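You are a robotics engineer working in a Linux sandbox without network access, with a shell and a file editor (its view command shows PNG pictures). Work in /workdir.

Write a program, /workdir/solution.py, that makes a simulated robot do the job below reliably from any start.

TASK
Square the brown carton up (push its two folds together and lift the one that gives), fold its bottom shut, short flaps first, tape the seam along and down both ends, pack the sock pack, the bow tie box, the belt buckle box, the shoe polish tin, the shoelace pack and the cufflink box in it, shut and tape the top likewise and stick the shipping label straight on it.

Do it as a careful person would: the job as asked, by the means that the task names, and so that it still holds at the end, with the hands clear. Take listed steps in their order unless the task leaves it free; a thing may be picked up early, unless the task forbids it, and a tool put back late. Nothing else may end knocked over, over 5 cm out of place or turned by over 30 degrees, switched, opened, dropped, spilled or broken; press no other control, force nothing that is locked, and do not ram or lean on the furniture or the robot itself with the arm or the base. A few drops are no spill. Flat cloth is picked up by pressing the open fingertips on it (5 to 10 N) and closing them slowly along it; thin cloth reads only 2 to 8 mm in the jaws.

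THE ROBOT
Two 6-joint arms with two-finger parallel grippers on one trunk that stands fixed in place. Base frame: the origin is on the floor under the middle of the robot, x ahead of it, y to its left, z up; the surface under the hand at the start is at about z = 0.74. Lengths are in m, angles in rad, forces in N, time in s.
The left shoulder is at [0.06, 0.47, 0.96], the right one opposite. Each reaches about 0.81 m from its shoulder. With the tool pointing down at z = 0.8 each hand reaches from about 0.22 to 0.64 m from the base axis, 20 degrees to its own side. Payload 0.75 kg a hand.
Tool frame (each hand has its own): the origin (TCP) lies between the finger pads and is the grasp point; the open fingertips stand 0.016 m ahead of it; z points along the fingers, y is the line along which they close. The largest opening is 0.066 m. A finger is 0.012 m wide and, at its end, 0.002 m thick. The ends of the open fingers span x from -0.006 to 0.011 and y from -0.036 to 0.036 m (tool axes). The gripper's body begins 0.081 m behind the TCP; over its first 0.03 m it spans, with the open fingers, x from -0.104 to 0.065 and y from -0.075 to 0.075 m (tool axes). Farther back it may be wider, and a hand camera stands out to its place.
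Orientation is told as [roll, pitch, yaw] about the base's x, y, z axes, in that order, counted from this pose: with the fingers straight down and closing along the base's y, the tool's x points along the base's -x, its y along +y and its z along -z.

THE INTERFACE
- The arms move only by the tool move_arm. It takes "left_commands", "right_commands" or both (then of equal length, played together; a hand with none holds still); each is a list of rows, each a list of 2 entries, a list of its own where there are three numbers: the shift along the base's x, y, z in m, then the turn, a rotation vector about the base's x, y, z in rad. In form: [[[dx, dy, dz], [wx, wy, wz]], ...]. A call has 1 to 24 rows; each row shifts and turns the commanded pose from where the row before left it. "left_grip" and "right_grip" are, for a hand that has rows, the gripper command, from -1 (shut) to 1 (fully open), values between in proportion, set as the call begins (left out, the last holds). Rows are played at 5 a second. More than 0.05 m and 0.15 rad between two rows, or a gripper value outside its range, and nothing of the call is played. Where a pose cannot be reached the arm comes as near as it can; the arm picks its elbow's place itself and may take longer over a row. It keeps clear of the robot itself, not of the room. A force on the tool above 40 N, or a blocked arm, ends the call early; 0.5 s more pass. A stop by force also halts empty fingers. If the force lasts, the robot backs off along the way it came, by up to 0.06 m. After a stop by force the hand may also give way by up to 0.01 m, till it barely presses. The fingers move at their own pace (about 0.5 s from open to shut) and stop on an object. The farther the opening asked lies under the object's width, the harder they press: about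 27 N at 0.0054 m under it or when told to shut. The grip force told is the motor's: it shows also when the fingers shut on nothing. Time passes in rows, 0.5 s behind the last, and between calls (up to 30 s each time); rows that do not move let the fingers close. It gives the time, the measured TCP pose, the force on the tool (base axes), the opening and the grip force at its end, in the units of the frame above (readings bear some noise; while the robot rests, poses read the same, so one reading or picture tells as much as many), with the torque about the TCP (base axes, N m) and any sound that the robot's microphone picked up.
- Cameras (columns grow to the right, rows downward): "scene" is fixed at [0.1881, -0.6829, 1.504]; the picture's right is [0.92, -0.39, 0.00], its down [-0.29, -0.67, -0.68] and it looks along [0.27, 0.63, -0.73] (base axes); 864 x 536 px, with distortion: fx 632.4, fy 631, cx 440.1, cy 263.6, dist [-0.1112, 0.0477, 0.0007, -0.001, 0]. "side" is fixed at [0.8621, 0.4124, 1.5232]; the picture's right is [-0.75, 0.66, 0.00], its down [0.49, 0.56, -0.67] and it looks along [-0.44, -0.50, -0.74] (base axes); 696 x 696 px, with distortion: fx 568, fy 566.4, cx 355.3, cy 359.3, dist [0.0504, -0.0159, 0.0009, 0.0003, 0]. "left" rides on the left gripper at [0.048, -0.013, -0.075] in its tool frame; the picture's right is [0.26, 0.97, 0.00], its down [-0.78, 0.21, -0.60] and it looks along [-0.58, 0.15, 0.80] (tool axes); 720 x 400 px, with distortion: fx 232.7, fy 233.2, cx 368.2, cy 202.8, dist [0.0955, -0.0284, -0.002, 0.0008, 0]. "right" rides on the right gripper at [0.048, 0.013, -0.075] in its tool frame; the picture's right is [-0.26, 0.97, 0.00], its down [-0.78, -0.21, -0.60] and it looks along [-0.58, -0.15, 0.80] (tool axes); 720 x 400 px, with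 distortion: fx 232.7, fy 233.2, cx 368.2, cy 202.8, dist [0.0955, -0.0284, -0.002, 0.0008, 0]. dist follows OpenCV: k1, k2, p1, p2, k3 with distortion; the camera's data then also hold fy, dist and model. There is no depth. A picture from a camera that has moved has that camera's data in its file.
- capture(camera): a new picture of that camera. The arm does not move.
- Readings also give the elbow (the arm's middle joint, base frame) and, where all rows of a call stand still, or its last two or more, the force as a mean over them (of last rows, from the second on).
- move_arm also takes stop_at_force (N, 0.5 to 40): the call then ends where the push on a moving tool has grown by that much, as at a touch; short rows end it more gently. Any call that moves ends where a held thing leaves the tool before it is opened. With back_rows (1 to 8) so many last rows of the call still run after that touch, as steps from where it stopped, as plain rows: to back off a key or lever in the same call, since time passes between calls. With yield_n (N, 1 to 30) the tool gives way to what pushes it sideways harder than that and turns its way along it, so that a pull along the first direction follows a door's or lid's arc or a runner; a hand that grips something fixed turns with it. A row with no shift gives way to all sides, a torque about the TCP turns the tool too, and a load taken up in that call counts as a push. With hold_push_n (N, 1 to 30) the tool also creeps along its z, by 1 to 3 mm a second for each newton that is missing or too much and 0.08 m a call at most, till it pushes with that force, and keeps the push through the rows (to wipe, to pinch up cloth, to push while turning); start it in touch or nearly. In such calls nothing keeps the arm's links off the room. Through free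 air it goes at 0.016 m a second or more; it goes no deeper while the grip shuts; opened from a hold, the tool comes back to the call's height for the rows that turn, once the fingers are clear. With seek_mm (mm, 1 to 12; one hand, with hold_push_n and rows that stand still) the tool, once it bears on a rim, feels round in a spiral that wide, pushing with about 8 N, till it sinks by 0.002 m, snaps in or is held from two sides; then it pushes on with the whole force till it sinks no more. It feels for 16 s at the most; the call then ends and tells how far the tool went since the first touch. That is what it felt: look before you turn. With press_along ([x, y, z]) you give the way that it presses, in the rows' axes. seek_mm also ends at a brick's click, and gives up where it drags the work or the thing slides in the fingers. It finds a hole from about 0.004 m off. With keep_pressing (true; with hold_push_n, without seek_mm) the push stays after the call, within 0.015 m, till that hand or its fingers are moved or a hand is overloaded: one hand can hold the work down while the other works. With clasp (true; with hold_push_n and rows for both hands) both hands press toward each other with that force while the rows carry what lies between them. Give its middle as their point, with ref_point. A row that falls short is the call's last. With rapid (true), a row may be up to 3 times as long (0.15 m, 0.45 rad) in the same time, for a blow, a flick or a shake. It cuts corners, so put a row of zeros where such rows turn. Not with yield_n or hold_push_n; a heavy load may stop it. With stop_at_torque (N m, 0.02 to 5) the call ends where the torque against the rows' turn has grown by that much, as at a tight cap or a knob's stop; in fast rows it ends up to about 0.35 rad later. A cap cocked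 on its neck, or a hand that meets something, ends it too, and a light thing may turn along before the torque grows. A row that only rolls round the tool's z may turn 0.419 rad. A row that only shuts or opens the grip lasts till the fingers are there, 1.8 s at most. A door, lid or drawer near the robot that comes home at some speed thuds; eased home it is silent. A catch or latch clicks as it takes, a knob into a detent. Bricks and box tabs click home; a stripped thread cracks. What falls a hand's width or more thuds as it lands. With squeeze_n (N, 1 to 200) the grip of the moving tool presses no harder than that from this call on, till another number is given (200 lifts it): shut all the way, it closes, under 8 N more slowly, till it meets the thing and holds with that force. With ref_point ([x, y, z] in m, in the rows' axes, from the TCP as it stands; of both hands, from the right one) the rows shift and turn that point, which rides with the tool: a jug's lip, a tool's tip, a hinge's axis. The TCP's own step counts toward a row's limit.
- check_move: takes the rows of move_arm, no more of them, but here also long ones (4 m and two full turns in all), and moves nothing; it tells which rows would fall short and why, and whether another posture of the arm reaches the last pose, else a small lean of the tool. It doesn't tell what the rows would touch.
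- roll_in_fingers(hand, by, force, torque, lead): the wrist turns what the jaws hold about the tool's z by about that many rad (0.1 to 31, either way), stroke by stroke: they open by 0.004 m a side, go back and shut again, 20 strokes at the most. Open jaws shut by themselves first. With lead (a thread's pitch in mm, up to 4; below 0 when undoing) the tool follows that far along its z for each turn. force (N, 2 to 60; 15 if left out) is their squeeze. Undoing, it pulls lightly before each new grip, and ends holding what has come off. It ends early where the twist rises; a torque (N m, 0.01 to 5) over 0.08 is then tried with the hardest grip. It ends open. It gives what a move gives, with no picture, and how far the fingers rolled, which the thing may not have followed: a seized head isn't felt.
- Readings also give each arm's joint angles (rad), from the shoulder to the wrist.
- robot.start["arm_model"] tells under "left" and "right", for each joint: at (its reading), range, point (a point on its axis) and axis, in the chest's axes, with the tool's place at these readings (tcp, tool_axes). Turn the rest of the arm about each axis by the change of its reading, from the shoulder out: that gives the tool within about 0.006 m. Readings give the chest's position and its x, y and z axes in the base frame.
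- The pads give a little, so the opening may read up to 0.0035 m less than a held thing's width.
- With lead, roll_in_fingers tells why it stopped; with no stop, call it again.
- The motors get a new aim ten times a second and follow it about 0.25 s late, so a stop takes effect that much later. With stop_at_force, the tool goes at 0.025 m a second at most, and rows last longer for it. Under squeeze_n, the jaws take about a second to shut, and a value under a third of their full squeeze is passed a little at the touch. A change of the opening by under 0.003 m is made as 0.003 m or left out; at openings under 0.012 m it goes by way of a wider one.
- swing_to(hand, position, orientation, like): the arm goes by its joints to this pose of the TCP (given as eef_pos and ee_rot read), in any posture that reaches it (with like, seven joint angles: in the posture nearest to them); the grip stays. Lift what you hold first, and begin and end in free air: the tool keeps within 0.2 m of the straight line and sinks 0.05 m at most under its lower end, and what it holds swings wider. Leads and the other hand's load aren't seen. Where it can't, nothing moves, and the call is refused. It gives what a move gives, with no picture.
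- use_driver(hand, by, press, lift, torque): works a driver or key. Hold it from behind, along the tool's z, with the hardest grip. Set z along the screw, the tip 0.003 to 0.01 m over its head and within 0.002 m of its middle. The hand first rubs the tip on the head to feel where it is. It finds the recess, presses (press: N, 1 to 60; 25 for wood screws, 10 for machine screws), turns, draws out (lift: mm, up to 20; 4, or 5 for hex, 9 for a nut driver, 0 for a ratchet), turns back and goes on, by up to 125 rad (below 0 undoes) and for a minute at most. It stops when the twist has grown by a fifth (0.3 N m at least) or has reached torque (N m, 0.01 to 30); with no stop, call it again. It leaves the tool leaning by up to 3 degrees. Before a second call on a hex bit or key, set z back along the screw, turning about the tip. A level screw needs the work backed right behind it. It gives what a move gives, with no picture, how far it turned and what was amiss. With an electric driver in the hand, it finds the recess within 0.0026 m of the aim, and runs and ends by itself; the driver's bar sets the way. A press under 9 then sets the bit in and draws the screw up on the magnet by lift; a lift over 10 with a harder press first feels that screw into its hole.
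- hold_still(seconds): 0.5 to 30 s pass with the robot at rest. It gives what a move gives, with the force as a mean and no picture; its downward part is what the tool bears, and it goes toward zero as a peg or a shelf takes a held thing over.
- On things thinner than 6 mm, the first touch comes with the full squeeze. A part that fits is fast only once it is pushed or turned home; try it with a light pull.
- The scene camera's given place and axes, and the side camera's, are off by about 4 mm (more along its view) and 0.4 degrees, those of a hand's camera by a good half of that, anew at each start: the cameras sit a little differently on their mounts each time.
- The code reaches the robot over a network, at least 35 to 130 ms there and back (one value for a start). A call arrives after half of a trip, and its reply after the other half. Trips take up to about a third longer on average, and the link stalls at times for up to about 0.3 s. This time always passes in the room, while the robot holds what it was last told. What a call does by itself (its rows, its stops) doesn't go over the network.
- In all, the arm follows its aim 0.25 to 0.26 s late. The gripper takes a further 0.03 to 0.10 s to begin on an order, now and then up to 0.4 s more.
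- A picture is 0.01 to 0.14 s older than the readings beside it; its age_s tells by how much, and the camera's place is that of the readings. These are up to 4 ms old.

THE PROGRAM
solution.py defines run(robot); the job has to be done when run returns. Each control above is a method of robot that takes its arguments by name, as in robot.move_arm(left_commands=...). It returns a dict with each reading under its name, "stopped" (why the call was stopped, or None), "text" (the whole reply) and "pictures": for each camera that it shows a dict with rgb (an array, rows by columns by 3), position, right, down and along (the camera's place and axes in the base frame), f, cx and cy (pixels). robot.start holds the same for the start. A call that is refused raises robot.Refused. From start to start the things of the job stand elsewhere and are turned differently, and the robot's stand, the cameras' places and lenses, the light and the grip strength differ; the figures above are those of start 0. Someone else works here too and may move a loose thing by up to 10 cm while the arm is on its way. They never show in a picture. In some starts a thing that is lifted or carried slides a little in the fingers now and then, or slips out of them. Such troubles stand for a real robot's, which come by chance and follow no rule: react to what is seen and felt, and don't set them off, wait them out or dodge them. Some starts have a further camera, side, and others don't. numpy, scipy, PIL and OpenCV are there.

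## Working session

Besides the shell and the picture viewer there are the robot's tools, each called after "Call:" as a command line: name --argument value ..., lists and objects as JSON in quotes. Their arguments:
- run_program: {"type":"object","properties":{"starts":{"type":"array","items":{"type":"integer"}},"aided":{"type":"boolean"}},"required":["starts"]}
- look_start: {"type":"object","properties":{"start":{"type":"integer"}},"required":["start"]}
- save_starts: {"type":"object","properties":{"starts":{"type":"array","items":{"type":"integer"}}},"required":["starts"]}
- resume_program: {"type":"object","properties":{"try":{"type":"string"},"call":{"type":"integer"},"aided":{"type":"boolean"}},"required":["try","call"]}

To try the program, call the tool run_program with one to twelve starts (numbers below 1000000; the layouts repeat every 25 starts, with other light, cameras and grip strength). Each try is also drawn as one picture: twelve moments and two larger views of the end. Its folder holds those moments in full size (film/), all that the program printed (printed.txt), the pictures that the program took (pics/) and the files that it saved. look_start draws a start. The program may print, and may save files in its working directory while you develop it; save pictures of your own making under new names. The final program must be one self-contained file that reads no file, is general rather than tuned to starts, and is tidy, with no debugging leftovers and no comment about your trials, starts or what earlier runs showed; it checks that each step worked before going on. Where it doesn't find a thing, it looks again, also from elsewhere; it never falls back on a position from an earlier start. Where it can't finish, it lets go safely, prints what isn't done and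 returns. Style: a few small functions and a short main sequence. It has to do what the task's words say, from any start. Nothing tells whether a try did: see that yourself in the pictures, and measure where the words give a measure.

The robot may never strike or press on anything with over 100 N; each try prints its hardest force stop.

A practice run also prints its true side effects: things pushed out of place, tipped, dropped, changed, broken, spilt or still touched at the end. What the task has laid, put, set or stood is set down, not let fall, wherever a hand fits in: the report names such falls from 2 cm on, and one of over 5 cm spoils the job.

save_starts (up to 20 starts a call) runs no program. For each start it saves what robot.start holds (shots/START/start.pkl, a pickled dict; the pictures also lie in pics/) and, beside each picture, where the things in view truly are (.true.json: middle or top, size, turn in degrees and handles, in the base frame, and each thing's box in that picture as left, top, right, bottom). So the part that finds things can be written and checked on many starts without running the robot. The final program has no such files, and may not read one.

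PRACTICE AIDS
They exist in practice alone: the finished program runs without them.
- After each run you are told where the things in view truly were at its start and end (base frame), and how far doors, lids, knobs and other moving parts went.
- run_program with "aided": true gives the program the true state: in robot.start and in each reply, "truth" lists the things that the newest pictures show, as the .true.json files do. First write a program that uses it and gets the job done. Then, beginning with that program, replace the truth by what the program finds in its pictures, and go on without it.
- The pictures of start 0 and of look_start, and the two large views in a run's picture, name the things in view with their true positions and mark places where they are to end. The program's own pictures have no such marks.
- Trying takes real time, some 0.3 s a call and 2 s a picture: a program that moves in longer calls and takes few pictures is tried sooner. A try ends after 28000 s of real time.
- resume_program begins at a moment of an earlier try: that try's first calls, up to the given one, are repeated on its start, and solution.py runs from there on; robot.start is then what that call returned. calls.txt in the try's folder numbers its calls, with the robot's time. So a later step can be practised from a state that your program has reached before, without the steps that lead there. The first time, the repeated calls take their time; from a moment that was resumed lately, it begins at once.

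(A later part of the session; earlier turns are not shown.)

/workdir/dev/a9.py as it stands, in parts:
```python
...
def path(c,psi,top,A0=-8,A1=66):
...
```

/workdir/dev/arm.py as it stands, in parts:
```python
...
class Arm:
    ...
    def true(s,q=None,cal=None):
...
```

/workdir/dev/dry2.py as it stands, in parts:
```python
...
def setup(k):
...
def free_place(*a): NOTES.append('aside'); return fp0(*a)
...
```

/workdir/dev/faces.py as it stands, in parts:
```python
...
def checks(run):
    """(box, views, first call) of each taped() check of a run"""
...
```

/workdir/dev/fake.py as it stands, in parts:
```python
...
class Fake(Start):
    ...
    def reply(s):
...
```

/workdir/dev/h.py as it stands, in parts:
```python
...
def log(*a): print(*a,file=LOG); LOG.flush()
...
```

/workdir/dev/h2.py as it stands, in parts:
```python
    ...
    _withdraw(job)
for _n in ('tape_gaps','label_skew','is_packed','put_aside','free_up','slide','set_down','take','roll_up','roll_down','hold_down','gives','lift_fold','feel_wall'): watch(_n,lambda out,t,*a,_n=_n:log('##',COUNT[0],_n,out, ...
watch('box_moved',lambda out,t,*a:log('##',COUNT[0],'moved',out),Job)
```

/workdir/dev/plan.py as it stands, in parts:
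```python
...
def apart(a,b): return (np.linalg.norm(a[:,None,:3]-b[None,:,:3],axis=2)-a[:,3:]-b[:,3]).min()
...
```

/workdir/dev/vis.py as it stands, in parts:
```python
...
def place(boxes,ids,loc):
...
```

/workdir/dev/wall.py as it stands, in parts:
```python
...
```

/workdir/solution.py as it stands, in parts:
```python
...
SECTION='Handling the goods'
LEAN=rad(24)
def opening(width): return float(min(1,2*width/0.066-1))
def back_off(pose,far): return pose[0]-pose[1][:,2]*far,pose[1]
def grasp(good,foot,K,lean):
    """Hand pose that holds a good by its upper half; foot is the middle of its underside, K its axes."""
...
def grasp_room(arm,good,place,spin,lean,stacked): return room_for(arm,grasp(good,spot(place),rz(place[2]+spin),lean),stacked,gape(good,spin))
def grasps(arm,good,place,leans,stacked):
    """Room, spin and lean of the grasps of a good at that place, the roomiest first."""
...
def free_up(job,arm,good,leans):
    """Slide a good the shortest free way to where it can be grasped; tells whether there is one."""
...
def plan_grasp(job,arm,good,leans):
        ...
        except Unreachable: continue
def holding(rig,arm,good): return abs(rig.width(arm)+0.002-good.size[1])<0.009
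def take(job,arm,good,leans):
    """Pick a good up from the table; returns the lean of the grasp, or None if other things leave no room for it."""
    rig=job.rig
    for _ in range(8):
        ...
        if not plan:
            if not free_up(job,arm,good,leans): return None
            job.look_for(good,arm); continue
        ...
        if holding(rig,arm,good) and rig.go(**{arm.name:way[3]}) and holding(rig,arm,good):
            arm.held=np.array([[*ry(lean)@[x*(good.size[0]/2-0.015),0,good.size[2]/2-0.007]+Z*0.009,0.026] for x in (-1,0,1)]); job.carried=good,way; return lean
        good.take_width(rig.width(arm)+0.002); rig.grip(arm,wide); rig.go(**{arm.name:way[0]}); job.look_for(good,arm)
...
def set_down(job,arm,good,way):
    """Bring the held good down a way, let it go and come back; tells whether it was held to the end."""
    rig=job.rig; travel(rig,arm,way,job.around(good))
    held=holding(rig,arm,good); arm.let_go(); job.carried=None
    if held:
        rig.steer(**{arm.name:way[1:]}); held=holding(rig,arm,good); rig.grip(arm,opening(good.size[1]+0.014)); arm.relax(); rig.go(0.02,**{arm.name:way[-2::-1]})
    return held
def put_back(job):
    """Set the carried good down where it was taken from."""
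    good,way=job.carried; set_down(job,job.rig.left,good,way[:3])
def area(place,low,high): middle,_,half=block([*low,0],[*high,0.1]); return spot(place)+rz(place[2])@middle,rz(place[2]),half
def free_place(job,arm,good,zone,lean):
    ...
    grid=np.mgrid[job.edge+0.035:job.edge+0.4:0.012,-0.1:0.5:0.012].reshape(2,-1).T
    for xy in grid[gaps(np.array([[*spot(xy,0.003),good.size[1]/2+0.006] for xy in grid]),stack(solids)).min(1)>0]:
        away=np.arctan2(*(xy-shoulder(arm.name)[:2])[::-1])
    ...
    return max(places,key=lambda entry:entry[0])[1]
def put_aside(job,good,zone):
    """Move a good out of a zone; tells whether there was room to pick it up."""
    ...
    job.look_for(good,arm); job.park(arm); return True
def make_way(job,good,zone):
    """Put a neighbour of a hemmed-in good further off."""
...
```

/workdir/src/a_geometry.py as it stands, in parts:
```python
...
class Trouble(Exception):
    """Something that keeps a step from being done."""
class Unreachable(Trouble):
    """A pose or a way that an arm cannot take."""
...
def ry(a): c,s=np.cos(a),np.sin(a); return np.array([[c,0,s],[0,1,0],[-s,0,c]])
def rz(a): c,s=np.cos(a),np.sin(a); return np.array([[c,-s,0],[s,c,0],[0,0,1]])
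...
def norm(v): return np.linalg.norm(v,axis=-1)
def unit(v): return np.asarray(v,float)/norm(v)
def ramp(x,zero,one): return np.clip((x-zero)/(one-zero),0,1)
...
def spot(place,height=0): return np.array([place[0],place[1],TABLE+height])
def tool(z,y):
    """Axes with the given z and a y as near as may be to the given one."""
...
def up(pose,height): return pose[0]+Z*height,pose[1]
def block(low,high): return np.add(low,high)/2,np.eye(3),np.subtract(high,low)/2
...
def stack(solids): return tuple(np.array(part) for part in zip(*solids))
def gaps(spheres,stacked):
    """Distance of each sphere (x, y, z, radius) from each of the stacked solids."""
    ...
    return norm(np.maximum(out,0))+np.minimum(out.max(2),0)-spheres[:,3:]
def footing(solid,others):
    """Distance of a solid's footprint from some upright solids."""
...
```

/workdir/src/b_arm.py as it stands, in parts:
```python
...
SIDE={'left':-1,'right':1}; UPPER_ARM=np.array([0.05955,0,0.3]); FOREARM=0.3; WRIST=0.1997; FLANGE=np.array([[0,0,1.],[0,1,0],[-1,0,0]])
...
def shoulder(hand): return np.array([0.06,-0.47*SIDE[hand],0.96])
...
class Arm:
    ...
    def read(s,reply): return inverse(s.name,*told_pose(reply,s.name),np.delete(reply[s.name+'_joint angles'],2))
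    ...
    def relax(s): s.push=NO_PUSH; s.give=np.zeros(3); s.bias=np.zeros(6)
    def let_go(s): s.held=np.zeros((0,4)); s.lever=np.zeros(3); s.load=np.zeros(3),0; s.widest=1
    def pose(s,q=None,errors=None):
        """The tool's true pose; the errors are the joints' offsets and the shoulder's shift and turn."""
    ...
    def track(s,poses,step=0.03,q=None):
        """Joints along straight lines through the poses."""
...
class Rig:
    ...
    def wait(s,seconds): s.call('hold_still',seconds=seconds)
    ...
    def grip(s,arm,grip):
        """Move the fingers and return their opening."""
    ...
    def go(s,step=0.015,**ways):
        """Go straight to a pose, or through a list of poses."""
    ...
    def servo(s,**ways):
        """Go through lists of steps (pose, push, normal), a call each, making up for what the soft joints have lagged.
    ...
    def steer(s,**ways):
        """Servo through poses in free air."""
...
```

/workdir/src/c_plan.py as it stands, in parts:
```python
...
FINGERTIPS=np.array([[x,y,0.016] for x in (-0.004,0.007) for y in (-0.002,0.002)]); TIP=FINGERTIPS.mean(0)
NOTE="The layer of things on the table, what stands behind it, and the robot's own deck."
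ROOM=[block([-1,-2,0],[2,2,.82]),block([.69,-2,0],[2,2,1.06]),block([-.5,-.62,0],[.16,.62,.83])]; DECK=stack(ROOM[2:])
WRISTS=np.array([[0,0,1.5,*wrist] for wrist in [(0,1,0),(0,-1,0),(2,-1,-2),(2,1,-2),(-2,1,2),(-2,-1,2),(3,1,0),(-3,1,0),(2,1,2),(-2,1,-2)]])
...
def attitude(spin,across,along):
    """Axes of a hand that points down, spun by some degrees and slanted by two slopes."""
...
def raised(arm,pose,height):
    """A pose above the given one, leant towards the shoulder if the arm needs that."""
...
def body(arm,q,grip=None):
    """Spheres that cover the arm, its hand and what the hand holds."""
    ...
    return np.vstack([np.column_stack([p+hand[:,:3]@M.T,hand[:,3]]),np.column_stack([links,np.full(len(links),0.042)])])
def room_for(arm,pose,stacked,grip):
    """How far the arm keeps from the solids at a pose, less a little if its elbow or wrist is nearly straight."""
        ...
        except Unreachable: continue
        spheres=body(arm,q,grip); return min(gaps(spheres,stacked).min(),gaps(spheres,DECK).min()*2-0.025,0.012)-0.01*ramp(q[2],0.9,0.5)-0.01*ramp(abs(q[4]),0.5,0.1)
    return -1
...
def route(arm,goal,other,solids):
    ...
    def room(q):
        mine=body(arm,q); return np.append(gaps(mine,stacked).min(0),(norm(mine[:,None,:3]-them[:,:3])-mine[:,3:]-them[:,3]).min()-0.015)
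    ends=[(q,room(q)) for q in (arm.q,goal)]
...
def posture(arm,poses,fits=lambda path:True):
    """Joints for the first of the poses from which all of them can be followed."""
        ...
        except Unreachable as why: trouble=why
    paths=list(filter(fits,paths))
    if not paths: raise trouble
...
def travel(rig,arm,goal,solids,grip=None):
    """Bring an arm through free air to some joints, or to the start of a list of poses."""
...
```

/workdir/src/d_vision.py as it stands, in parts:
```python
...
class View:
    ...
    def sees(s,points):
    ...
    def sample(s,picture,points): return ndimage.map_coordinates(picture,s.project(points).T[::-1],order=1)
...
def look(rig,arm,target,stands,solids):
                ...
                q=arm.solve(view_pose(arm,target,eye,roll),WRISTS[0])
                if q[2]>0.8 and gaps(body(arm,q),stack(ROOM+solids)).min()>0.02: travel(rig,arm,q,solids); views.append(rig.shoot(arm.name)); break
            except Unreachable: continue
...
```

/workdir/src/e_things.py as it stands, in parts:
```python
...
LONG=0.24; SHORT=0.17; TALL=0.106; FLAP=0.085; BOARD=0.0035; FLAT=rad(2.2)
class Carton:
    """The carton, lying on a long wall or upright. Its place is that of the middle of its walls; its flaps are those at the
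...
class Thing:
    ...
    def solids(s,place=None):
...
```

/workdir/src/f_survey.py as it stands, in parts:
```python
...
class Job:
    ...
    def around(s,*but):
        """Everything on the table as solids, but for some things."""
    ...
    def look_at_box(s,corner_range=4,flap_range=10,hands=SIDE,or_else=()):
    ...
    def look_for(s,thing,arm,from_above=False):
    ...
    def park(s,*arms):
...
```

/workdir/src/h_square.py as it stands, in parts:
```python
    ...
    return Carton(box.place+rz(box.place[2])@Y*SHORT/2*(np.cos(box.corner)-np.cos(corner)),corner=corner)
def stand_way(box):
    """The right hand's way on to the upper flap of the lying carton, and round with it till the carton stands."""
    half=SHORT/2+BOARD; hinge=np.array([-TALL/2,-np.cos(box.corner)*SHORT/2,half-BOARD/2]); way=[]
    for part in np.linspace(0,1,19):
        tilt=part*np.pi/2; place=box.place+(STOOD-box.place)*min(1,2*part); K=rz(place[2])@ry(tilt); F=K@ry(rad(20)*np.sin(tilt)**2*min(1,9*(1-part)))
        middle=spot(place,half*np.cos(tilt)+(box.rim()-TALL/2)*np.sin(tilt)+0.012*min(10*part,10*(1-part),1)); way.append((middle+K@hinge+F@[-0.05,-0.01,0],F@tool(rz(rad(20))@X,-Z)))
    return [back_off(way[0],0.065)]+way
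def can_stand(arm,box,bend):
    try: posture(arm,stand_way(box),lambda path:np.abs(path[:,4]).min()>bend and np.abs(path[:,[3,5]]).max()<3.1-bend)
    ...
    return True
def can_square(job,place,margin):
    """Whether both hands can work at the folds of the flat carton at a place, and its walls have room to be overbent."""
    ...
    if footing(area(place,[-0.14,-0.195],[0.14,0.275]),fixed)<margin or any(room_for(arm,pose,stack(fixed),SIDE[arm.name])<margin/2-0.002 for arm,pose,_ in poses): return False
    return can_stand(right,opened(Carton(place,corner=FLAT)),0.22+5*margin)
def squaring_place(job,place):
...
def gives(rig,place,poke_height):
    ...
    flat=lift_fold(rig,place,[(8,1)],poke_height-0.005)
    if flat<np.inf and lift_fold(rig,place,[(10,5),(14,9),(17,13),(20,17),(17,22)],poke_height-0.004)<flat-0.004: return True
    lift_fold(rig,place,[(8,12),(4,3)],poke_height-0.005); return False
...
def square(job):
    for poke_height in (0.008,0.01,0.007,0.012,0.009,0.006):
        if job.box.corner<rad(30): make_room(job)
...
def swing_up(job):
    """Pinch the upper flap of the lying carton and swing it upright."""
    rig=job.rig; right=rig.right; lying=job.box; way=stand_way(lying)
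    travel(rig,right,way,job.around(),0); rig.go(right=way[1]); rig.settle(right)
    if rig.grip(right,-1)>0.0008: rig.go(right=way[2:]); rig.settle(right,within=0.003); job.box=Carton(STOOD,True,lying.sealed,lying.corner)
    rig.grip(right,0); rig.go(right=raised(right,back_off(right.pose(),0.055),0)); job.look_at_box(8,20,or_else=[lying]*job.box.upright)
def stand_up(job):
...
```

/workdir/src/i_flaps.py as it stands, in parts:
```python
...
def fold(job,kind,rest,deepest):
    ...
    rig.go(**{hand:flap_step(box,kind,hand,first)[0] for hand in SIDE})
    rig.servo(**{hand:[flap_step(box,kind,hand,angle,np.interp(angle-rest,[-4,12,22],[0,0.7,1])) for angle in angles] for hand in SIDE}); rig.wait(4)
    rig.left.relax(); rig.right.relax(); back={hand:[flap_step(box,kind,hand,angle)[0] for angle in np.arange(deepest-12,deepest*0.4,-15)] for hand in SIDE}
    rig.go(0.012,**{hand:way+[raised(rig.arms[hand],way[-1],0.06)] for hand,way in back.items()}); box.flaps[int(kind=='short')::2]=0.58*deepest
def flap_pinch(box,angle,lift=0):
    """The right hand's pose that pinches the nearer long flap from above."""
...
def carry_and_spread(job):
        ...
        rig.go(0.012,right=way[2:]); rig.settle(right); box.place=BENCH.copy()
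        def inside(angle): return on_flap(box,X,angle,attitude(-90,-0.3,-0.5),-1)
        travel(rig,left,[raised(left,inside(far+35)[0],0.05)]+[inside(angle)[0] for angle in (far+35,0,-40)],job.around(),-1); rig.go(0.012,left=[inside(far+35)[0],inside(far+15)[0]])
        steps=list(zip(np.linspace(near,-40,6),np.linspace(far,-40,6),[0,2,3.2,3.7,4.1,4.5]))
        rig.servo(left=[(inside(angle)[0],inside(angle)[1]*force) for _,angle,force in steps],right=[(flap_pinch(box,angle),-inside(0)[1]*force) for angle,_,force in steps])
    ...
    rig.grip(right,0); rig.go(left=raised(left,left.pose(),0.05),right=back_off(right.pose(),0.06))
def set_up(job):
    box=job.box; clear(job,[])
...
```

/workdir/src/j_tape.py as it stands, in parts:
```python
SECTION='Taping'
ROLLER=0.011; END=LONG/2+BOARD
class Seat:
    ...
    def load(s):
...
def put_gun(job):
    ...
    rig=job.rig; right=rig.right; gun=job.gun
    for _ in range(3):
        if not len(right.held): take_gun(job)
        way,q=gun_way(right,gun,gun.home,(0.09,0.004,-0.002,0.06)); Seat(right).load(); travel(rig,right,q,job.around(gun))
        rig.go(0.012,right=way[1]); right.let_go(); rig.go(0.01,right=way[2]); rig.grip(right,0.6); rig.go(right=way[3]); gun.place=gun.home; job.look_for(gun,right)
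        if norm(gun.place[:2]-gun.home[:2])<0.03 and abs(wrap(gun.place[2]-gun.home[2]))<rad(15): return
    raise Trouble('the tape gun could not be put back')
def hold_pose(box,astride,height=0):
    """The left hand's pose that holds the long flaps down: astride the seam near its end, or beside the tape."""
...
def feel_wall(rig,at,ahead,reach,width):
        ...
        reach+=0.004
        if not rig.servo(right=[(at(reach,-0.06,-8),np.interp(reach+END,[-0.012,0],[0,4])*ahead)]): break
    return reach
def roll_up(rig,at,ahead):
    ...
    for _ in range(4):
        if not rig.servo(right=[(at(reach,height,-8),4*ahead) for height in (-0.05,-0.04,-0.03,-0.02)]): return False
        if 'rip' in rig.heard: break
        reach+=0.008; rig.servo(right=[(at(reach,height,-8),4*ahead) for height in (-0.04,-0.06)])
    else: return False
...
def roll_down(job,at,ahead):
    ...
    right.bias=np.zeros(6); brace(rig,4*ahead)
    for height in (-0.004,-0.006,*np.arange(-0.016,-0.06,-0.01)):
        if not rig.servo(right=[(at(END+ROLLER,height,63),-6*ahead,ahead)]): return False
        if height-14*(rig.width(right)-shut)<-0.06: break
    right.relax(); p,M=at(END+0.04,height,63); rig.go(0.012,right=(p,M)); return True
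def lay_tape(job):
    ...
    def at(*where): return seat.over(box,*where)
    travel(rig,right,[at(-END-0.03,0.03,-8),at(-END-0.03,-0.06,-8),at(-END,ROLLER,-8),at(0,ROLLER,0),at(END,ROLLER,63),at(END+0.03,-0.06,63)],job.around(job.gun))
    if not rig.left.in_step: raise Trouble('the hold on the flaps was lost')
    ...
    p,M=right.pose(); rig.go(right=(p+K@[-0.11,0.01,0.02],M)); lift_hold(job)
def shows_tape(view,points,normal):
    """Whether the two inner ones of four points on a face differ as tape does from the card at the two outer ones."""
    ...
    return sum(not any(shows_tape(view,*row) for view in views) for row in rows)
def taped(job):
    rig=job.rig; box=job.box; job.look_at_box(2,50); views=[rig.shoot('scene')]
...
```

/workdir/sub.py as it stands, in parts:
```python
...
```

```bash
cd /workdir && python3 - <<'E'
exec(open('/workdir/sub.py').read())
sub('c',"; DECK=stack(ROOM[2:])","")
sub('c',"""NOTE="The layer of things on the table, what stands behind it, and the robot's own deck."
ROOM=[block([-1,-2,0],[2,2,.82]),block([.69,-2,0],[2,2,1.06]),block([-.5,-.62,0],[.16,.62,.83])]""",
"""NOTE="The layer of things on the table and what stands behind it; the robot's deck and the axes of its shoulders."
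ROOM=[block([-1,-2,0],[2,2,.82]),block([.69,-2,0],[2,2,1.06])]
TRUNK=stack([block([-.5,-.62,0],[.16,.62,.83])]+[block(shoulder(hand)-Z*0.13,shoulder(hand)) for hand in SIDE])""")
sub('c',"def room_for(","""def own_room(spheres):
    \"\"\"How much farther a body keeps from the trunk than the robot insists on, and its hand from its own upper arm.\"\"\"
    return min((gaps(spheres[:-3],TRUNK)-[0.012,0.118,0.118]).min(),apart(spheres[:-9],spheres[-3:]))
def room_for(""")
sub('c',"gaps(spheres,DECK).min()*2-0.025","2*own_room(spheres)")
sub('c',"mine=body(arm,q); return np.append(gaps(mine,stacked).min(0),(norm(mine[:,None,:3]-them[:,:3])-mine[:,3:]-them[:,3]).min()-0.015)",
 "mine=body(arm,q); return np.r_[gaps(mine,stacked).min(0),apart(mine,them)-0.015,own_room(mine)+0.015]")
sub('c',"    paths=list(filter(fits,paths))","    paths=[path for path in paths if fits(path) and min(own_room(body(arm,q,0)) for q in path)>-0.002]")
sub('a',"def footing(","""def apart(spheres,others): return (norm(spheres[:,None,:3]-others[:,:3])-spheres[:,3:]-others[:,3]).min()
def footing(""")
sub('d',"if q[2]>0.8 and gaps(body(arm,q),stack(ROOM+solids)).min()>0.02:","if q[2]>0.8 and min(gaps(body(arm,q),stack(ROOM+solids)).min(),own_room(body(arm,q))+0.012)>0.02:")
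# goods
sub('g',"""    held=holding(rig,arm,good); arm.let_go(); job.carried=None
    if held:
        rig.steer(**{arm.name:way[1:]}); held=holding(rig,arm,good); rig.grip(arm,opening(good.size[1]+0.014)); arm.relax(); rig.go(0.02,**{arm.name:way[-2::-1]})
    return held""","""    if holding(rig,arm,good) and not rig.steer(**{arm.name:way[1:]}) and 'out of reach' in rig.reply['text']: raise Unreachable(f'the {good.name} cannot be set down there')
    held=holding(rig,arm,good); arm.let_go(); job.carried=None; arm.relax(); rig.grip(arm,opening(good.size[1]+0.014))
    rig.go(0.02,**{arm.name:[pose for pose in way[::-1] if pose[0][2]>arm.pose()[0][2]+0.005] or way[0]}); return held""")
sub('g',"    for xy in grid[gaps(","    grid=grid[norm(grid-shoulder(arm.name)[:2])>0.27]\n    for xy in grid[gaps(")
# squaring
sub('h',"if flat<np.inf and lift_fold","if 0.404<flat<np.inf and lift_fold")
sub('h',"(0.008,0.01,0.007,0.012,0.009,0.006)","(0.01,0.012,0.009,0.014,0.011,0.008,0.013)")
sub('h',"F@tool(rz(rad(20))@X,-Z)))","F@ry(dip*max(1-3*part,0))@tool(rz(rad(20))@X,-Z)))")
sub('h',"half-BOARD/2]); way=[]","half-BOARD/2]); way=[]; dip=rad(12)*ramp(box.place[0],0.39,0.35)")
sub('h',"rig.grip(right,0); rig.go(right=raised(right,back_off(right.pose(),0.055),0))","rig.grip(right,0); rig.steer(right=[raised(right,back_off(right.pose(),far),0) for far in (0.04,0.075)])")
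# flaps
sub('i',"""    \"\"\"Bend a pair of flaps from their rest to an angle, a hand on each, and let them spring back.\"\"\"""","""    \"\"\"Bend a pair of flaps from their rest to an angle, a hand on each, and let them spring back; tells whether neither jammed.\"\"\"""")
cut('i',"    rig.servo(**{hand:[flap_step(box,kind,hand,angle,np.interp","def flap_pinch","""    for reached in angles:
        steps={hand:flap_step(box,kind,hand,reached,np.interp(reached-rest,[-4,12,22],[0,0.7,1])) for hand in SIDE}; fine=rig.servo(**{hand:[step] for hand,step in steps.items()})
        fine=fine and all((pose[0]-rig.at(rig.arms[hand])[0])@push<0.018*CREASE[kind] for hand,(pose,push) in steps.items())
        if not fine: break
    rig.wait(4); rig.left.relax(); rig.right.relax(); back={hand:[flap_step(box,kind,hand,angle)[0] for angle in np.linspace(reached-12,reached*0.5-7,5)] for hand in SIDE}
    rig.go(0.012,**{hand:way+[raised(rig.arms[hand],way[-1],0.06)] for hand,way in back.items()}); box.flaps[int(kind=='short')::2]=0.58*max(reached,0); return fine
""")
sub('i',"""and bend its long flaps outward.\"\"\"""","""bend its long flaps outward, and draw the
    far one sideways as far as the carton is out of square.\"\"\"""")
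sub('i',"        def inside(angle): return on_flap(box,X,angle,attitude(-90,-0.3,-0.5),-1)\n","""        def inside(angle,drawn=0):
            (p,M),push=on_flap(box,X,angle,attitude(-90,-0.3,-0.5),-1); return (p+rz(BENCH[2])@Y*SHORT*np.cos(box.corner)*(drawn-0.5),M),push
""")
cut('i',"        steps=list(zip(np.linspace(near,-40,6)","def set_up","""        steps=list(zip([*np.linspace(near,-40,6),-40],[*np.linspace(far,-40,6),-40],[0,2,3.2,3.7,4.1,4.5,4.5],[0,0,0.2,0.5,0.8,1,1.2]))
        rig.servo(left=[(inside(angle,drawn)[0],inside(angle)[1]*force) for _,angle,force,drawn in steps],right=[(flap_pinch(box,angle),-inside(0)[1]*force) for angle,_,force,_ in steps])
        left.relax(); right.relax(); rig.go(left=[inside(angle,1)[0] for angle in (-30,-20,0,15)],right=[flap_pinch(box,angle) for angle in (-32,-25,-21,-21)]); box.flaps[::2]=-18
    rig.grip(right,0); rig.go(left=raised(left,left.pose(),0.05),right=back_off(right.pose(),0.07))
""")
sub('i',"""    for _ in range(3):
        carry_and_spread(job); job.look_at_box(6,20)
        if on_bench(box) and box.flaps[::2].max()<-7: return""","""    for askew in rad([5,6,7,8]):
        carry_and_spread(job); job.look_at_box(6,20)
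        if on_bench(box) and box.flaps[::2].max()<-7 and abs(box.corner-np.pi/2)<askew: return""")
cut('i',"    for _ in range(3):\n        fold(job,'short'",None,"""    for _ in range(3):
        flat=fold(job,'short',0,160); job.look_at_box(6,10 if flat else 40)
        if flat: fold(job,'long',box.flaps[::2].min(),90); job.look_at_box(4,60)
        if flat and box.flaps[::2].min()>38: return
        set_up(job)
    raise Trouble('the flaps would not fold shut')
""")
# tape
cut('j',"def shows_tape","def taped","""def shows_tape(view,point,across,normal):
    \"\"\"Whether a spot of a face is redder than the card on both its sides, as tape is even where it gleams.\"\"\"
    spots=point+np.outer([-0.052,0,0.052],across)
    if not view.sees(spots).all() or unit(view.position-point)@normal<0.15: return False
    patch=np.mgrid[-0.006:0.007:0.002,-0.004:0.005:0.002].reshape(2,-1).T@[across,np.cross(across,normal)]
    red,green,blue=np.log([[view.sample(channel,middle+patch).mean() for middle in spots] for channel in cv2.split(view.colour)]); brighter=red[1]-red[::2]
    return bool(((red-blue)[::2]>0.2).all() and (brighter-green[1]+green[::2]+np.minimum(brighter,0.1)>0.12).all())
def tape_gaps(box,views):
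    \"\"\"At how many points of the seam, and of the end walls below it, no view shows tape.\"\"\"
    K=rz(box.place[2]); line=[(along,BOARD/2,Z) for along in np.linspace(-0.11,0.11,12)]+[(end*END,-depth,end*Y) for end in (-1,1) for depth in (0.016,0.026,0.036)]
    return sum(not any(shows_tape(view,box.at(np.array([0,along,height]))[0],K@X,K@normal) for view in views) for along,height,normal in line)
""")
sub('j',"ROLLER=0.011; END=LONG/2+BOARD","ROLLER=0.011; END=LONG/2+BOARD; TAIL=0.055")
s=open('src/j_tape.py').read(); print([l.strip()[:150] for l in s.split('\n') if '-0.06' in l and 'Gun' not in l])
s=s.replace("-0.06,-8","-TAIL,-8").replace("(-0.04,-0.06)","(-0.04,-TAIL)").replace("(-0.05,-0.04,-0.03,-0.02)","(-0.046,-0.038,-0.029,-0.02)").replace("np.arange(-0.016,-0.06,-0.01)","np.linspace(-0.015,-TAIL,6)").replace("-shut)<-0.06: break","-shut)<0.001-TAIL: break").replace("at(END+0.03,-0.06,63)","at(END+0.03,-TAIL,63)")
open('src/j_tape.py','w').write(s)
E
sed -i "s/'roll_down','hold_down'/'roll_down','fold','hold_down'/" dev/h2.py; sed -i 's/(gives|roll_up/(gives|fold|roll_up/' sm
python3 - <<'E'
import sys
exec(open('/workdir/dev/faces.py').read().split("if __name__")[0])
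for run in ('081_start26','081_start36','081_start38','081_start44','078_start0','078_start1','075_start0'):
    print(run,[tape_gaps(b,v()) for b,v,*_ in checks(run)[:4]])
E
python3 dev/wall.py 081_start44 | cut -c1-600; ./dry 2>&1 | cut -c1-200
```

```text
['if not rig.servo(right=[(at(reach,-0.06,-8),np.interp(reach+END,[-0.012,0],[0,4])*ahead)]): break', 'reach+=0.008; rig.servo(right=[(at(reach,height,-8),4*ahead) for height in (-0.04,-0.06)])', 'for height in (-0.004,-0.006,*np.arange(-0.016,-0.06,-0.01)):', 'if height-14*(rig.width(right)-shut)<-0.06: break', 'travel(rig,right,[at(-END-0.03,0.03,-8),at(-END-0.03,-0.06,-8),at(-END,ROLLER,-8),at(0,ROLLER,0),at(END,ROLLER,63),at(END+0.03,-0.06,63)],job.around(j', 'seat=measure_seat(rig); rig.steer(right=[at(-END-0.03,-0.02,-8),at(-END-0.03,-0.06,-8),at(-END-0.02,-0.06,-8)]); right.widest=rig.width(right)+0.005']
081_start26 [0, 0, 0, 0]
081_start36 [0, 2, 0, 0]
081_start38 [0]
081_start44 [0, 0]
078_start0 [16, 14, 3]
078_start1 [3, 3, 0]
075_start0 [0]
44 500 0 0 0 0 0 3| 10| 10^ 10^R 10^R 10^ 10^R 10^ 10^ 0^R 0 0 ___R _R _R _R _R __R _R| _R __R _R __R| 0 -4 0v 0R 3 3v 3vR 3v 3v 3v 3^
44 921 0 0 0 0 0R 3| 7| 10^ 10^RS 10^ 10^ 10^R 10^ 7^R 0 0 0 ___R _R _R _R _R __R _R| _R _R __R _R _| 0 0 0v 0vR 0v 0 0 3vR 3vRS 3v 3R
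0 ok {'slidel': 1, 'aside': 4} 777 14s
1 ok {'slidel': 1, 'drag': 2, 'aside': 2} 781 14s
2 ok {'slidel': 1, 'slider': 1, 'drag': 1, 'aside': 6} 855 16s
3 ok {'drag': 1, 'aside': 3} 765 14s
4 ok {'drag': 2, 'aside': 3} 789 12s
5 ok {'slidel': 1, 'drag': 2, 'aside': 4} 820 15s
6 ok {'drag': 2, 'aside': 2} 764 11s
7 9 pack the goods: there is no room to grasp the shoelace pack @pack>stow>make_way {'aside': 3} 426 18s
8 ok {'aside': 3} 755 12s
9 1 square the carton: there is no room to put the shoe polish tin aside @square>make_room>clear><genexpr> {'aside': 4} 58 8s
10 ok {'slidel': 1, 'drag': 2, 'aside': 3} 788 15s
11 ok {'slidel': 1, 'aside': 2} 749 10s
12 ok {'drag': 2, 'aside': 3} 789 16s
13 ok {'drag': 1, 'aside': 3} 779 12s
14 ok {'drag': 1, 'slidel': 1, 'aside': 2} 765 12s
15 ok {'aside': 2} 728 10s
16 ok {'drag': 1, 'aside': 3} 769 10s
17 ok {'aside': 3} 751 10s
18 ok {'drag': 1, 'aside': 2} 747 10s
19 ok {'drag': 1, 'slidel': 1, 'aside': 4} 803 14s
20 ok {'slidel': 1, 'aside': 2} 746 11s
21 ok {'slidel': 1, 'aside': 3} 758 11s
22 ok {'slidel': 1, 'aside': 3} 767 11s
23 ok {'aside': 3} 756 11s
24 ok {'slidel': 1, 'aside': 2} 748 10s
```

```bash
cd /workdir && cat dry dev/dry.py aside | cut -c1-260 | head -90
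```

```text
#!/bin/bash
# dry [LAST]: all layouts
cd /workdir; export LAST=${1:-99}
python3 dev/dry2.py 0 1 2 3 4 5 6 7 8 9 10 11 12 > /tmp/d1.txt 2>&1 &  python3 dev/dry2.py 13 14 15 16 17 18 19 20 21 22 23 24 > /tmp/d2.txt 2>&1; wait; cat /tmp/d1.txt /tmp/d2.txt
#!/usr/bin/env python3
"""dry run of solution.py with an ideal robot (catches reach errors). usage: dry.py [start]"""
import os,sys,pickle,numpy as np
os.makedirs('/tmp/dry',exist_ok=True); os.chdir('/tmp/dry'); G={'__name__':'x'}; exec(open('/workdir/solution.py').read(),G)
st=pickle.load(open(f'/workdir/shots/{sys.argv[1] if len(sys.argv)>1 else 24}/start.pkl','rb'))
def call(s,name,**kw):
    r=dict(st,stopped=None)
    for h,a in s.arms.items(): a.grip=kw.get(h+'_grip',a.grip)
    for h,a in s.arms.items():
        p,R=G['fk'](h,a.q); r[h+'_eef_pos']=p; r[h+'_ee_rot']=G['Rot'].from_matrix(R@G['DOWN'].T).as_euler('xyz'); r[h+'_joint angles']=np.insert(a.q,2,0)
    s.r=r; G['true_place']=lambda *a:0; G['NOW'].update(G['TRUTH']); return r
G['Rig'].call=call
G['true_place']=G['gstate']=lambda *a:0
class R: start=st
G['run'](R()); print('dry ok')
#!/bin/bash
cd /workdir; python3 dev/aside.py 0 1 2 3 4 5 6 7 8 9 10 11 12 > /tmp/d1.txt 2>&1 &  python3 dev/aside.py 13 14 15 16 17 18 19 20 21 22 23 24 > /tmp/d2.txt 2>&1; wait; cat /tmp/d1.txt /tmp/d2.txt
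python3 -c "
import cv2,numpy as np
ims=[cv2.imread(f'/tmp/off/plan{k}.png')[:,30:] for k in range(25)]; ims+=[ims[0]*0]*3
cv2.imwrite('/workdir/v/m.png',cv2.resize(np.vstack([np.hstack(ims[i:i+4]) for i in range(0,28,4)]),None,fx=0.72,fy=0.72,interpolation=cv2.INTER_AREA))"
```

```bash
cd /workdir && cat dev/dry2.py dev/aside.py | cut -c1-280
```

```text
"""whole job with an ideal robot and perfect sight on the layouts given"""
exec(open('/workdir/dev/fake.py').read())
import warnings
THINGS=pickle.load(open('/workdir/dev/guns.pkl','rb'))
def setup(k):
    robot=Fake(k); job=Job(robot); robot.rig=job.rig; T=truth0(k); c=T['brown carton']; h=rad(c['yaw']+90); job.box=Carton([*(np.array(c['centre'])-rz(h)@Y*0.085)[:2],h]); job.box.corner=FLAT
    job.gun,job.label,job.goods=Gun(),Label(),shopping_list(); o,yaw=THINGS[k][:2]; job.gun.place=np.r_[(np.array(o)-rz(yaw)@Gun.roller)[:2],yaw]
    t=T['shipping label']; job.label.place=np.r_[t['centre'][:2],rad(t['yaw']+90)]
    for g in job.goods: t=T[g.name]; g.place=np.r_[t['centre'][:2],rad(t['yaw'])]
    sail=min((t['centre'] for f in glob.glob(f'shots/{k}/pics/*.true.json') for t in json.load(open(f))['things'] if t['name']=='small sail'),key=lambda c:c[1],default=(0.355,max(g.place[1] for g in job.goods)+0.13)); o=np.array([sail[0]-.355,sail[1]-.381,0]); job.edge=0.235+o[0]
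    job.clutter=[block(np.array(a)+o,np.array(b)+o) for a,b in [([.32,.35,.74],[.39,.52,.81]),([.475,.34,.74],[.505,.49,.83]),([.45,.58,.74],[.58,1,.85]),([.29,.61,.74],[.39,1,.78])]]
    return robot,job
class Blank:
    def __init__(s,name): s.name=name
def ideal(robot,job):
    global measure_seat,holding,slide,tape_gaps,label_skew
    tape_gaps=lambda *a:0; label_skew=lambda job:0
    Rig.shoot=lambda s,name:Blank(name); Carton.find=lambda s,*a:1; Thing.find=lambda s,*a:True; measure_seat=lambda rig:Seat(rig.right,(float(os.environ.get('SLIP',0.26)),-0.005,0)).load(); holding=lambda *a:True
    def width(s,arm):
        f=sys._getframe(1); names=[f.f_code.co_name,f.f_back.f_code.co_name]
        if names[0]=='lay_tape': robot.pry=0
        if names[0]=='feel_wall': robot.pry+=0.00006 if robot.pry<0.00025 else 0.00017
        if names[0] in ('lay_tape','roll_up','roll_down','feel_wall'): return 0.02+robot.pry
        return 0.02 if 'take_gun' in names else 0.002
    Rig.width=width
    def slide2(rig,arm,start,goal,solids):
        ok=slide0(rig,arm,start,goal,solids); drag=sys._getframe(1).f_code.co_name=='make_room'; ok and NOTES.append('drag' if drag else 'slide'+arm.name[0])
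        if ok and drag:
            b=job.box; c=spot(b.place,0.011); e=start-c; other=c-e; u=unit(goal-other); b.place=np.r_[(goal-u*0.135)[:2]-(goal-start)[:2]/2,wrap(np.arctan2(-u[0],u[1]),np.pi)]
        return ok
    slide=slide2
slide0=slide; NOTES=[]; fp0=free_place
def free_place(*a): NOTES.append('aside'); return fp0(*a)
if __name__=='__main__':
    last=int(os.environ.get('LAST',99))
    for k in map(int,sys.argv[1:] or range(25)):
        robot,job=setup(k); ideal(robot,job); NOTES.clear(); t=time.time(); out='ok'; job.park()
        for n,(name,step) in list(enumerate(STEPS))[1:last+1]:
            try: step(job)
            except Trouble as e: out=f'{n} {name}: {e} @'+'>'.join(f.name for f in traceback.extract_tb(e.__traceback__)[1:5]); break
        if out!='ok': cv2.imwrite(f'/tmp/off/plan{k}.png',plan_view(job,[area(BENCH,[-0.11,-0.145],[0.11,0.145])]))
        print(k,out,{n:NOTES.count(n) for n in set(NOTES)},robot.n,f'{time.time()-t:.0f}s',flush=True)
"""plans after squaring, for the layouts given"""
import sys; ARGS=sys.argv[1:]; sys.argv=sys.argv[:1]; __name__='x'; exec(open('/workdir/dev/dry2.py').read())
fp1=free_place
def free_place(job,arm,good,zone,lean):
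    place=fp1(job,arm,good,zone,lean); st=stack(job.around(good,job.box)+Carton(BENCH,True,True).boards())
    INFO.append(f"{good.name[:4]}@{place[0]:.2f},{place[1]:.2f}:{1000*grasp_room(arm,good,place,0,LEAN,st):.0f}"); return place
for k in map(int,ARGS):
    robot,job=setup(k); ideal(robot,job); NOTES.clear(); INFO=[]; out='ok'; job.park(); before=[s for g in job.goods for s in g.solids()]+job.box.boards()[:3]; flat=[]
    for n,(name,step) in list(enumerate(STEPS))[1:int(os.environ.get('LAST',3))+1]:
        try:
            step(job)
            if n==1: flat=[area(opened(job.box,0).place,[-0.145,-0.205],[0.145,0.25])]
        except Trouble as e: out=f'{n} {e}'; break
    im=plan_view(job,before+flat,0.002); cv2.putText(im,str(k),(640,30),0,1,(0,0,0),2); cv2.imwrite(f'/tmp/off/plan{k}.png',im)
    print(k,out,'drag',NOTES.count('drag'),'slides',sum(n.startswith('slide') for n in NOTES),*INFO,flush=True)
```

```bash
cd /workdir && cat > dev/why.py <<'E'
import sys; ARGS=sys.argv[1:]; sys.argv=sys.argv[:1]; __name__='x'; exec(open('/workdir/dev/dry2.py').read())
for k in range(25):
    robot,job=setup(k); here=opened(job.box,0).place; r=job.rig.right; b=opened(Carton(here,corner=FLAT)); way=stand_way(b)
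    try:
        o=own_room; own_room=lambda s:1; q=posture(r,way); own_room=o; path=np.array([q]+r.track(way[1:],q=q)); rooms=[own_room(body(r,q,0)) for q in path]; info=f'own {min(rooms):.3f}@{np.argmin(rooms)} bend {np.abs(path[:,4]).min():.2f} roll {np.abs(path[:,[3,5]]).max():.2f}'
    except Unreachable as e: own_room=o; info=str(e)
    goal=squaring_place(job,here); print(k,here.round(2),'edge',round(job.edge,2),can_square(job,here,0),info,(goal-here).round(2))
E
python3 dev/why.py; LAST=9 python3 dev/aside.py 7 9; python3 -c "
import cv2,numpy as np
cv2.imwrite('/workdir/v/m.png',np.vstack([cv2.imread(f'/tmp/off/plan{k}.png') for k in (7,9)]))"
```

```text
0 [ 0.48 -0.17  0.  ] edge 0.29 True own 0.031@0 bend 0.47 roll 2.27 [0. 0. 0.]
1 [ 0.5  -0.18  0.44] edge 0.29 False the right hand cannot reach [ 0.33 -0.2   0.92] [-0.03  0.02 -0.1 ]
2 [ 0.36 -0.32  0.05] edge 0.24 False own -0.032@0 bend 0.46 roll 2.04 [ 0.01  0.03 -0.05]
3 [ 0.49 -0.25  0.26] edge 0.24 False own -0.012@0 bend 0.29 roll 2.95 [ 0.    0.02 -0.05]
4 [ 0.47 -0.25 -0.31] edge 0.24 False own 0.031@0 bend 0.53 roll 1.97 [-0.02  0.02  0.35]
5 [ 0.45 -0.23  0.31] edge 0.24 False own -0.026@0 bend 0.33 roll 2.83 [ 0.   0.  -0.1]
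6 [ 0.4  -0.2   0.19] edge 0.24 False own -0.005@0 bend 0.44 roll 2.35 [-0.01  0.02 -0.05]
7 [ 0.43 -0.22  0.  ] edge 0.24 True own 0.002@0 bend 0.47 roll 2.20 [0. 0. 0.]
8 [ 0.43 -0.22  0.  ] edge 0.24 True own 0.002@0 bend 0.47 roll 2.20 [0. 0. 0.]
9 [ 0.57 -0.38 -0.03] edge 0.29 False own 0.018@0 bend 0.26 roll 3.01 [-0.09  0.14  0.25]
10 [ 0.41 -0.22 -0.05] edge 0.24 False own -0.006@0 bend 0.50 roll 2.07 [0.01 0.01 0.  ]
11 [ 0.48 -0.17  0.  ] edge 0.29 True own 0.031@0 bend 0.47 roll 2.27 [0. 0. 0.]
12 [ 0.37 -0.25  0.35] edge 0.24 False own -0.072@0 bend 0.38 roll 2.56 [ 0.    0.01 -0.2 ]
13 [ 0.4  -0.25 -0.35] edge 0.24 False own -0.003@0 bend 0.56 roll 1.77 [-0.03  0.    0.25]
14 [ 0.48 -0.22  0.  ] edge 0.29 False own 0.031@0 bend 0.44 roll 2.36 [0.  0.  0.1]
15 [ 0.39 -0.18  0.23] edge 0.24 True own 0.007@1 bend 0.45 roll 2.29 [0. 0. 0.]
16 [ 0.5  -0.22  0.09] edge 0.24 False own 0.031@0 bend 0.39 roll 2.57 [0.   0.02 0.05]
17 [ 0.39 -0.25  0.09] edge 0.24 True own -0.001@1 bend 0.46 roll 2.17 [0. 0. 0.]
18 [ 0.44 -0.16 -0.19] edge 0.29 False own 0.013@0 bend 0.54 roll 1.91 [-0.01  0.    0.1 ]
19 [ 0.53 -0.3  -0.05] edge 0.29 False own 0.034@0 bend 0.37 roll 2.61 [-0.05  0.06  0.25]
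20 [ 0.46 -0.17  0.07] edge 0.29 True own 0.023@0 bend 0.45 roll 2.33 [0. 0. 0.]
21 [ 0.44 -0.18  0.05] edge 0.24 True own 0.005@0 bend 0.47 roll 2.23 [0. 0. 0.]
22 [ 0.48 -0.17  0.  ] edge 0.29 True own 0.031@0 bend 0.47 roll 2.27 [0. 0. 0.]
23 [ 0.48 -0.17  0.  ] edge 0.29 True own 0.031@0 bend 0.47 roll 2.27 [0. 0. 0.]
24 [ 0.43 -0.12  0.  ] edge 0.24 True own 0.002@0 bend 0.51 roll 2.08 [0. 0. 0.]
7 9 there is no room to grasp the shoelace pack drag 0 slides 0 bow @0.49,0.13:12 sock@0.27,0.10:12 shoe@0.62,0.26:12
9 1 there is no room to put the shoe polish tin aside drag 0 slides 0 sock@0.67,0.24:12 cuff@0.32,0.14:12 belt@0.32,0.28:10
```

View /workdir/v/m.png

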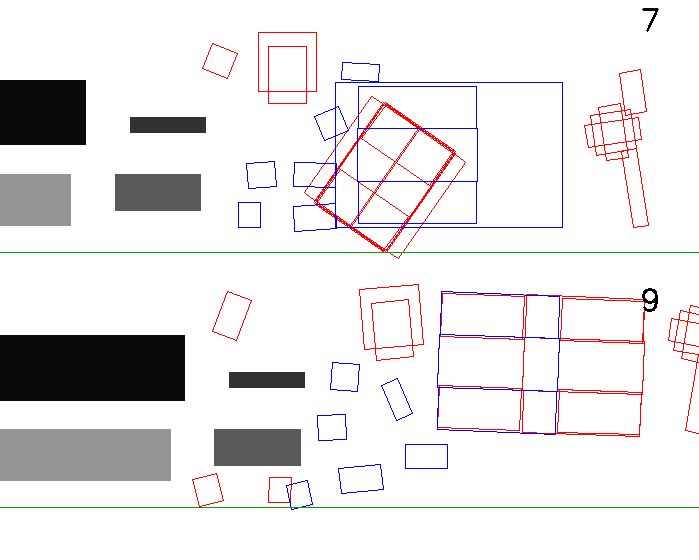

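```bash
cd /workdir && python3 - <<'E'
import cv2,numpy as np,glob,json
ims=[cv2.imread(sorted(glob.glob(f'shots/{k}/pics/*scene.png'))[0]) for k in (9,7)]
cv2.imwrite('v/m.png',np.hstack([cv2.resize(i,(864,536)) for i in ims]))
for k in (9,):
  T={}
  for f in glob.glob(f'shots/{k}/pics/*.true.json'):
    for t in json.load(open(f))['things']:
        if 'centre' in t and 'size' in t: T[t['name'],tuple(t['centre'])]=t
  for t in sorted(T.values(),key=lambda t:t['centre'][1]):
    if t['centre'][1]<0.7: print(t['name'],t['centre'],t['size'],t.get('yaw'))
E
```

```text
brown carton [0.574, -0.297, 0.742] [0.24, 0.106, 0.004] -92.0
bow tie box [0.387, -0.153, 0.753] [0.085, 0.048, 0.026] -91.0
shoelace pack [0.501, -0.094, 0.75] [0.075, 0.034, 0.02] -156.0
shipping label [0.64, -0.085, 0.815] [0.076, 0.114, 0.0] -85.0
sock pack [0.342, -0.022, 0.759] [0.085, 0.05, 0.038] -84.0
shoe polish tin [0.546, 0.01, 0.751] [0.053, 0.053, 0.022] -94.0
belt buckle box [0.445, 0.036, 0.752] [0.056, 0.05, 0.024] -87.0
cufflink box [0.31, 0.101, 0.755] [0.05, 0.044, 0.03] 12.0
small sail [0.405, 0.131, 0.779] [0.041, 0.096, 0.043] -90.0
small sail [0.405, 0.186, 0.779] [0.041, 0.096, 0.043] -90.0
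```

View /workdir/v/m.png

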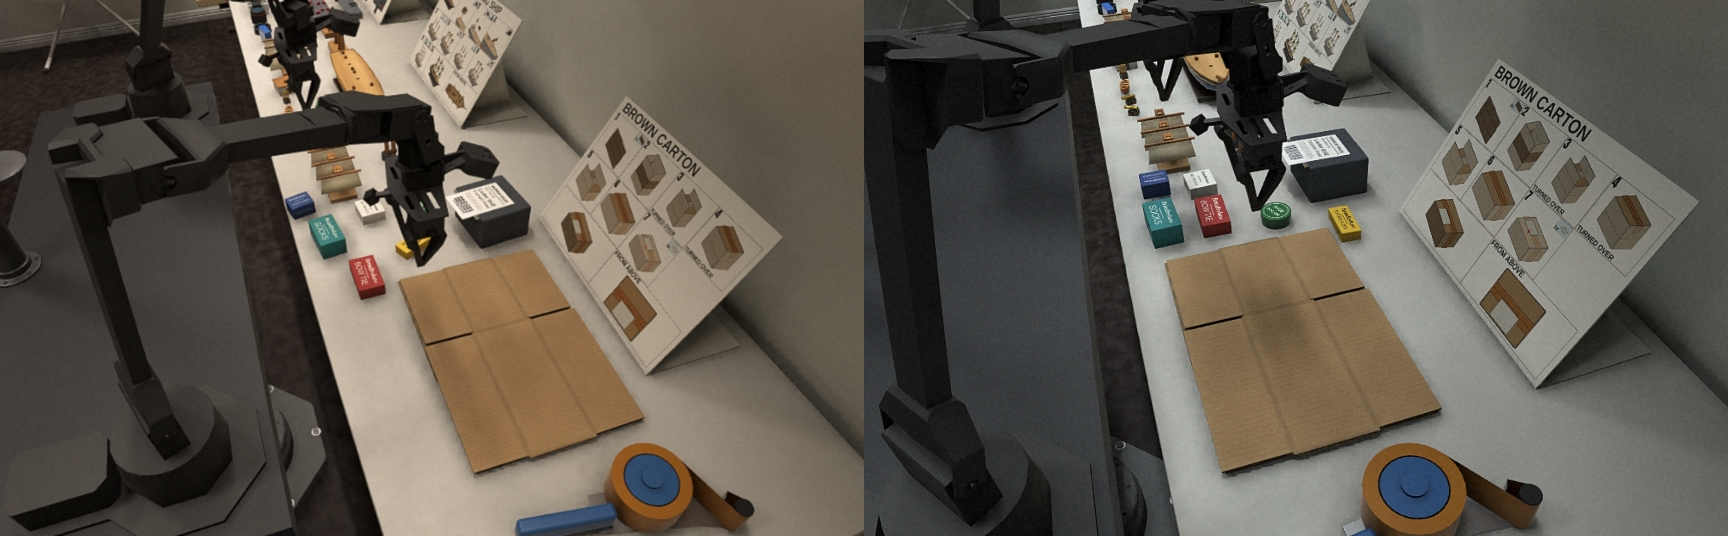

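```bash
cd /workdir && python3 - <<'E'
exec(open('/workdir/sub.py').read())
sub('h',"def stand_way(box):","def stand_way(box,spin):")
sub('h',"tool(rz(rad(20))@X,-Z)","tool(rz(spin)@X,-Z)")
cut('h',"def can_stand","def can_square","""def plan_stand(arm,box,margin):
    \"\"\"A way to stand the carton up that leaves the wrist and the forearm some margin, and its first joints, or None.\"\"\"
    def fits(path): return np.abs(path[:,4]).min()>0.1+12*margin and np.abs(path[:,[3,5]]).max()<3.02-12*margin and min(own_room(body(arm,q,0)) for q in path[:12])>margin
    for spin in rad([20,12,4,-4,28,-12]):
        way=stand_way(box,spin)
        with contextlib.suppress(Unreachable): return way,posture(arm,way,fits)
""")
sub('h',"return can_stand(right,opened(Carton(place,corner=FLAT)),0.22+5*margin)","return bool(plan_stand(right,opened(Carton(place,corner=FLAT)),0.009+0.5*margin))")
sub('h',"""lying=job.box; way=stand_way(lying)
    travel(rig,right,way,job.around(),0);""","""lying=job.box; plan=plan_stand(right,lying,0.012) or plan_stand(right,lying,0.005) or plan_stand(right,lying,0)
    if not plan: raise Unreachable('the lying carton is out of reach')
    way,q=plan; travel(rig,right,q,job.around(),0);""")
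# passing over
cut('g',"def take(job","def holding" if False else "    rig=job.rig\n    for _ in range(8):",'''def take(job,arm,good,leans):
    """Pick a good up from the table; returns the lean of the grasp, or None if other things leave no room for it."""
''')
sub('g',"            if not free_up(job,arm,good,leans): return None","            if arm is rig.right or not (free_up(job,arm,good,leans) or pass_over(job,good,leans)): return None")
sub('g',"job.carried=good,way; return lean","job.carried=arm,good,way; return lean")
sub('g',"good,way=job.carried; set_down(job,job.rig.left,good,way[:3])","arm,good,way=job.carried; set_down(job,arm,good,way[:3])")
cut('g',"def put_aside","def make_way",'''def move_to(job,arm,good,place,lean):
    pose=grasp(good,spot(place),rz(place[2]),lean)
    if set_down(job,arm,good,[back_off(pose,0.09),raised(arm,pose,0.03),up(pose,0.001)]): good.place=place
    job.look_for(good,arm); job.park(arm)
def put_aside(job,good,zone):
    """Move a good out of a zone; tells whether there was room to pick it up."""
    arm=job.rig.left; lean=take(job,arm,good,LEANS)
    if lean is not None: move_to(job,arm,good,free_place(job,arm,good,zone,lean),lean)
    return lean is not None
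def pass_over(job,good,leans):
    """Have the right hand bring a good to where the left one can grasp it; tells whether it could."""
    left,right=job.rig.left,job.rig.right; solids=job.around(good); stacked=stack(solids); plan=plan_grasp(job,right,good,LEANS)
    places=np.mgrid[job.edge+0.045:0.55:0.02,-0.15:0.2:0.02,0.4:1.3:0.4].reshape(3,-1).T
    for place in places[np.argsort(-places[:,1])] if plan else ():
        if footing(good.solids(place)[0],solids)>0.008 and grasp_room(right,good,place,0,plan[2],stacked)>0.003 and grasps(left,good,place,leans,stacked)[0][0]>0.003:
            job.park(left); lean=take(job,right,good,[plan[2]])
            if lean is not None: move_to(job,right,good,place,lean)
            return lean is not None
    return False
''')
sub('g',"LEAN=rad(24)\n","LEAN=rad(24); LEANS=rad([24,12,36,48])\n")
E
sed -i "s/'free_up','slide'/'free_up','pass_over','slide'/" dev/h2.py; sed -i 's/(moved|free_up/(moved|pass_over|free_up/; s/out.append(m\[2\]\[0\].upper())/out.append(m[2][:2].upper())/' sm
cat > dev/why.py <<'E'
import sys; ARGS=sys.argv[1:]; sys.argv=sys.argv[:1]; __name__='x'; exec(open('/workdir/dev/dry2.py').read())
for k in range(25):
    robot,job=setup(k); here=opened(job.box,0).place; t=time.time(); goal=squaring_place(job,here); print(k,(goal-here).round(2),round(time.time()-t),end='; ')
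E
python3 dev/why.py; python3 dev/dry2.py 7 2 12
```

```text
0 [0. 0. 0.] 0; 1 [0. 0. 0.] 0; 2 [0.09 0.09 0.1 ] 55; 3 [0. 0. 0.] 0; 4 [-0.02  0.02  0.35] 0; 5 [ 0.01  0.01 -0.05] 2; 6 [-0.01  0.04  0.3 ] 13; 7 [0.02 0.01 0.2 ] 5; 8 [0.02 0.01 0.2 ] 5; 9 [-0.09  0.13  0.3 ] 3; 10 [0.03 0.04 0.  ] 19; 11 [0. 0. 0.] 0; 12 [ 0.08  0.02 -0.2 ] 88; 13 [0.05 0.03 0.35] 20; 14 [0.  0.  0.1] 0; 15 [0.06 0.   0.  ] 58; 16 [0.   0.02 0.05] 0; 17 [0.07 0.   0.05] 53; 18 [0.02 0.   0.25] 5; 19 [-0.04  0.05  0.35] 0; 20 [0. 0. 0.] 0; 21 [0. 0. 0.] 0; 22 [0. 0. 0.] 0; 23 [0. 0. 0.] 0; 24 [ 0.01 -0.03 -0.2 ] 6; 7 ok {'drag': 1, 'aside': 4} 802 19s
2 ok {'slider': 1, 'drag': 2, 'aside': 6, 'slidel': 1} 876 70s
12 ok {'drag': 2, 'aside': 3} 795 93s
```

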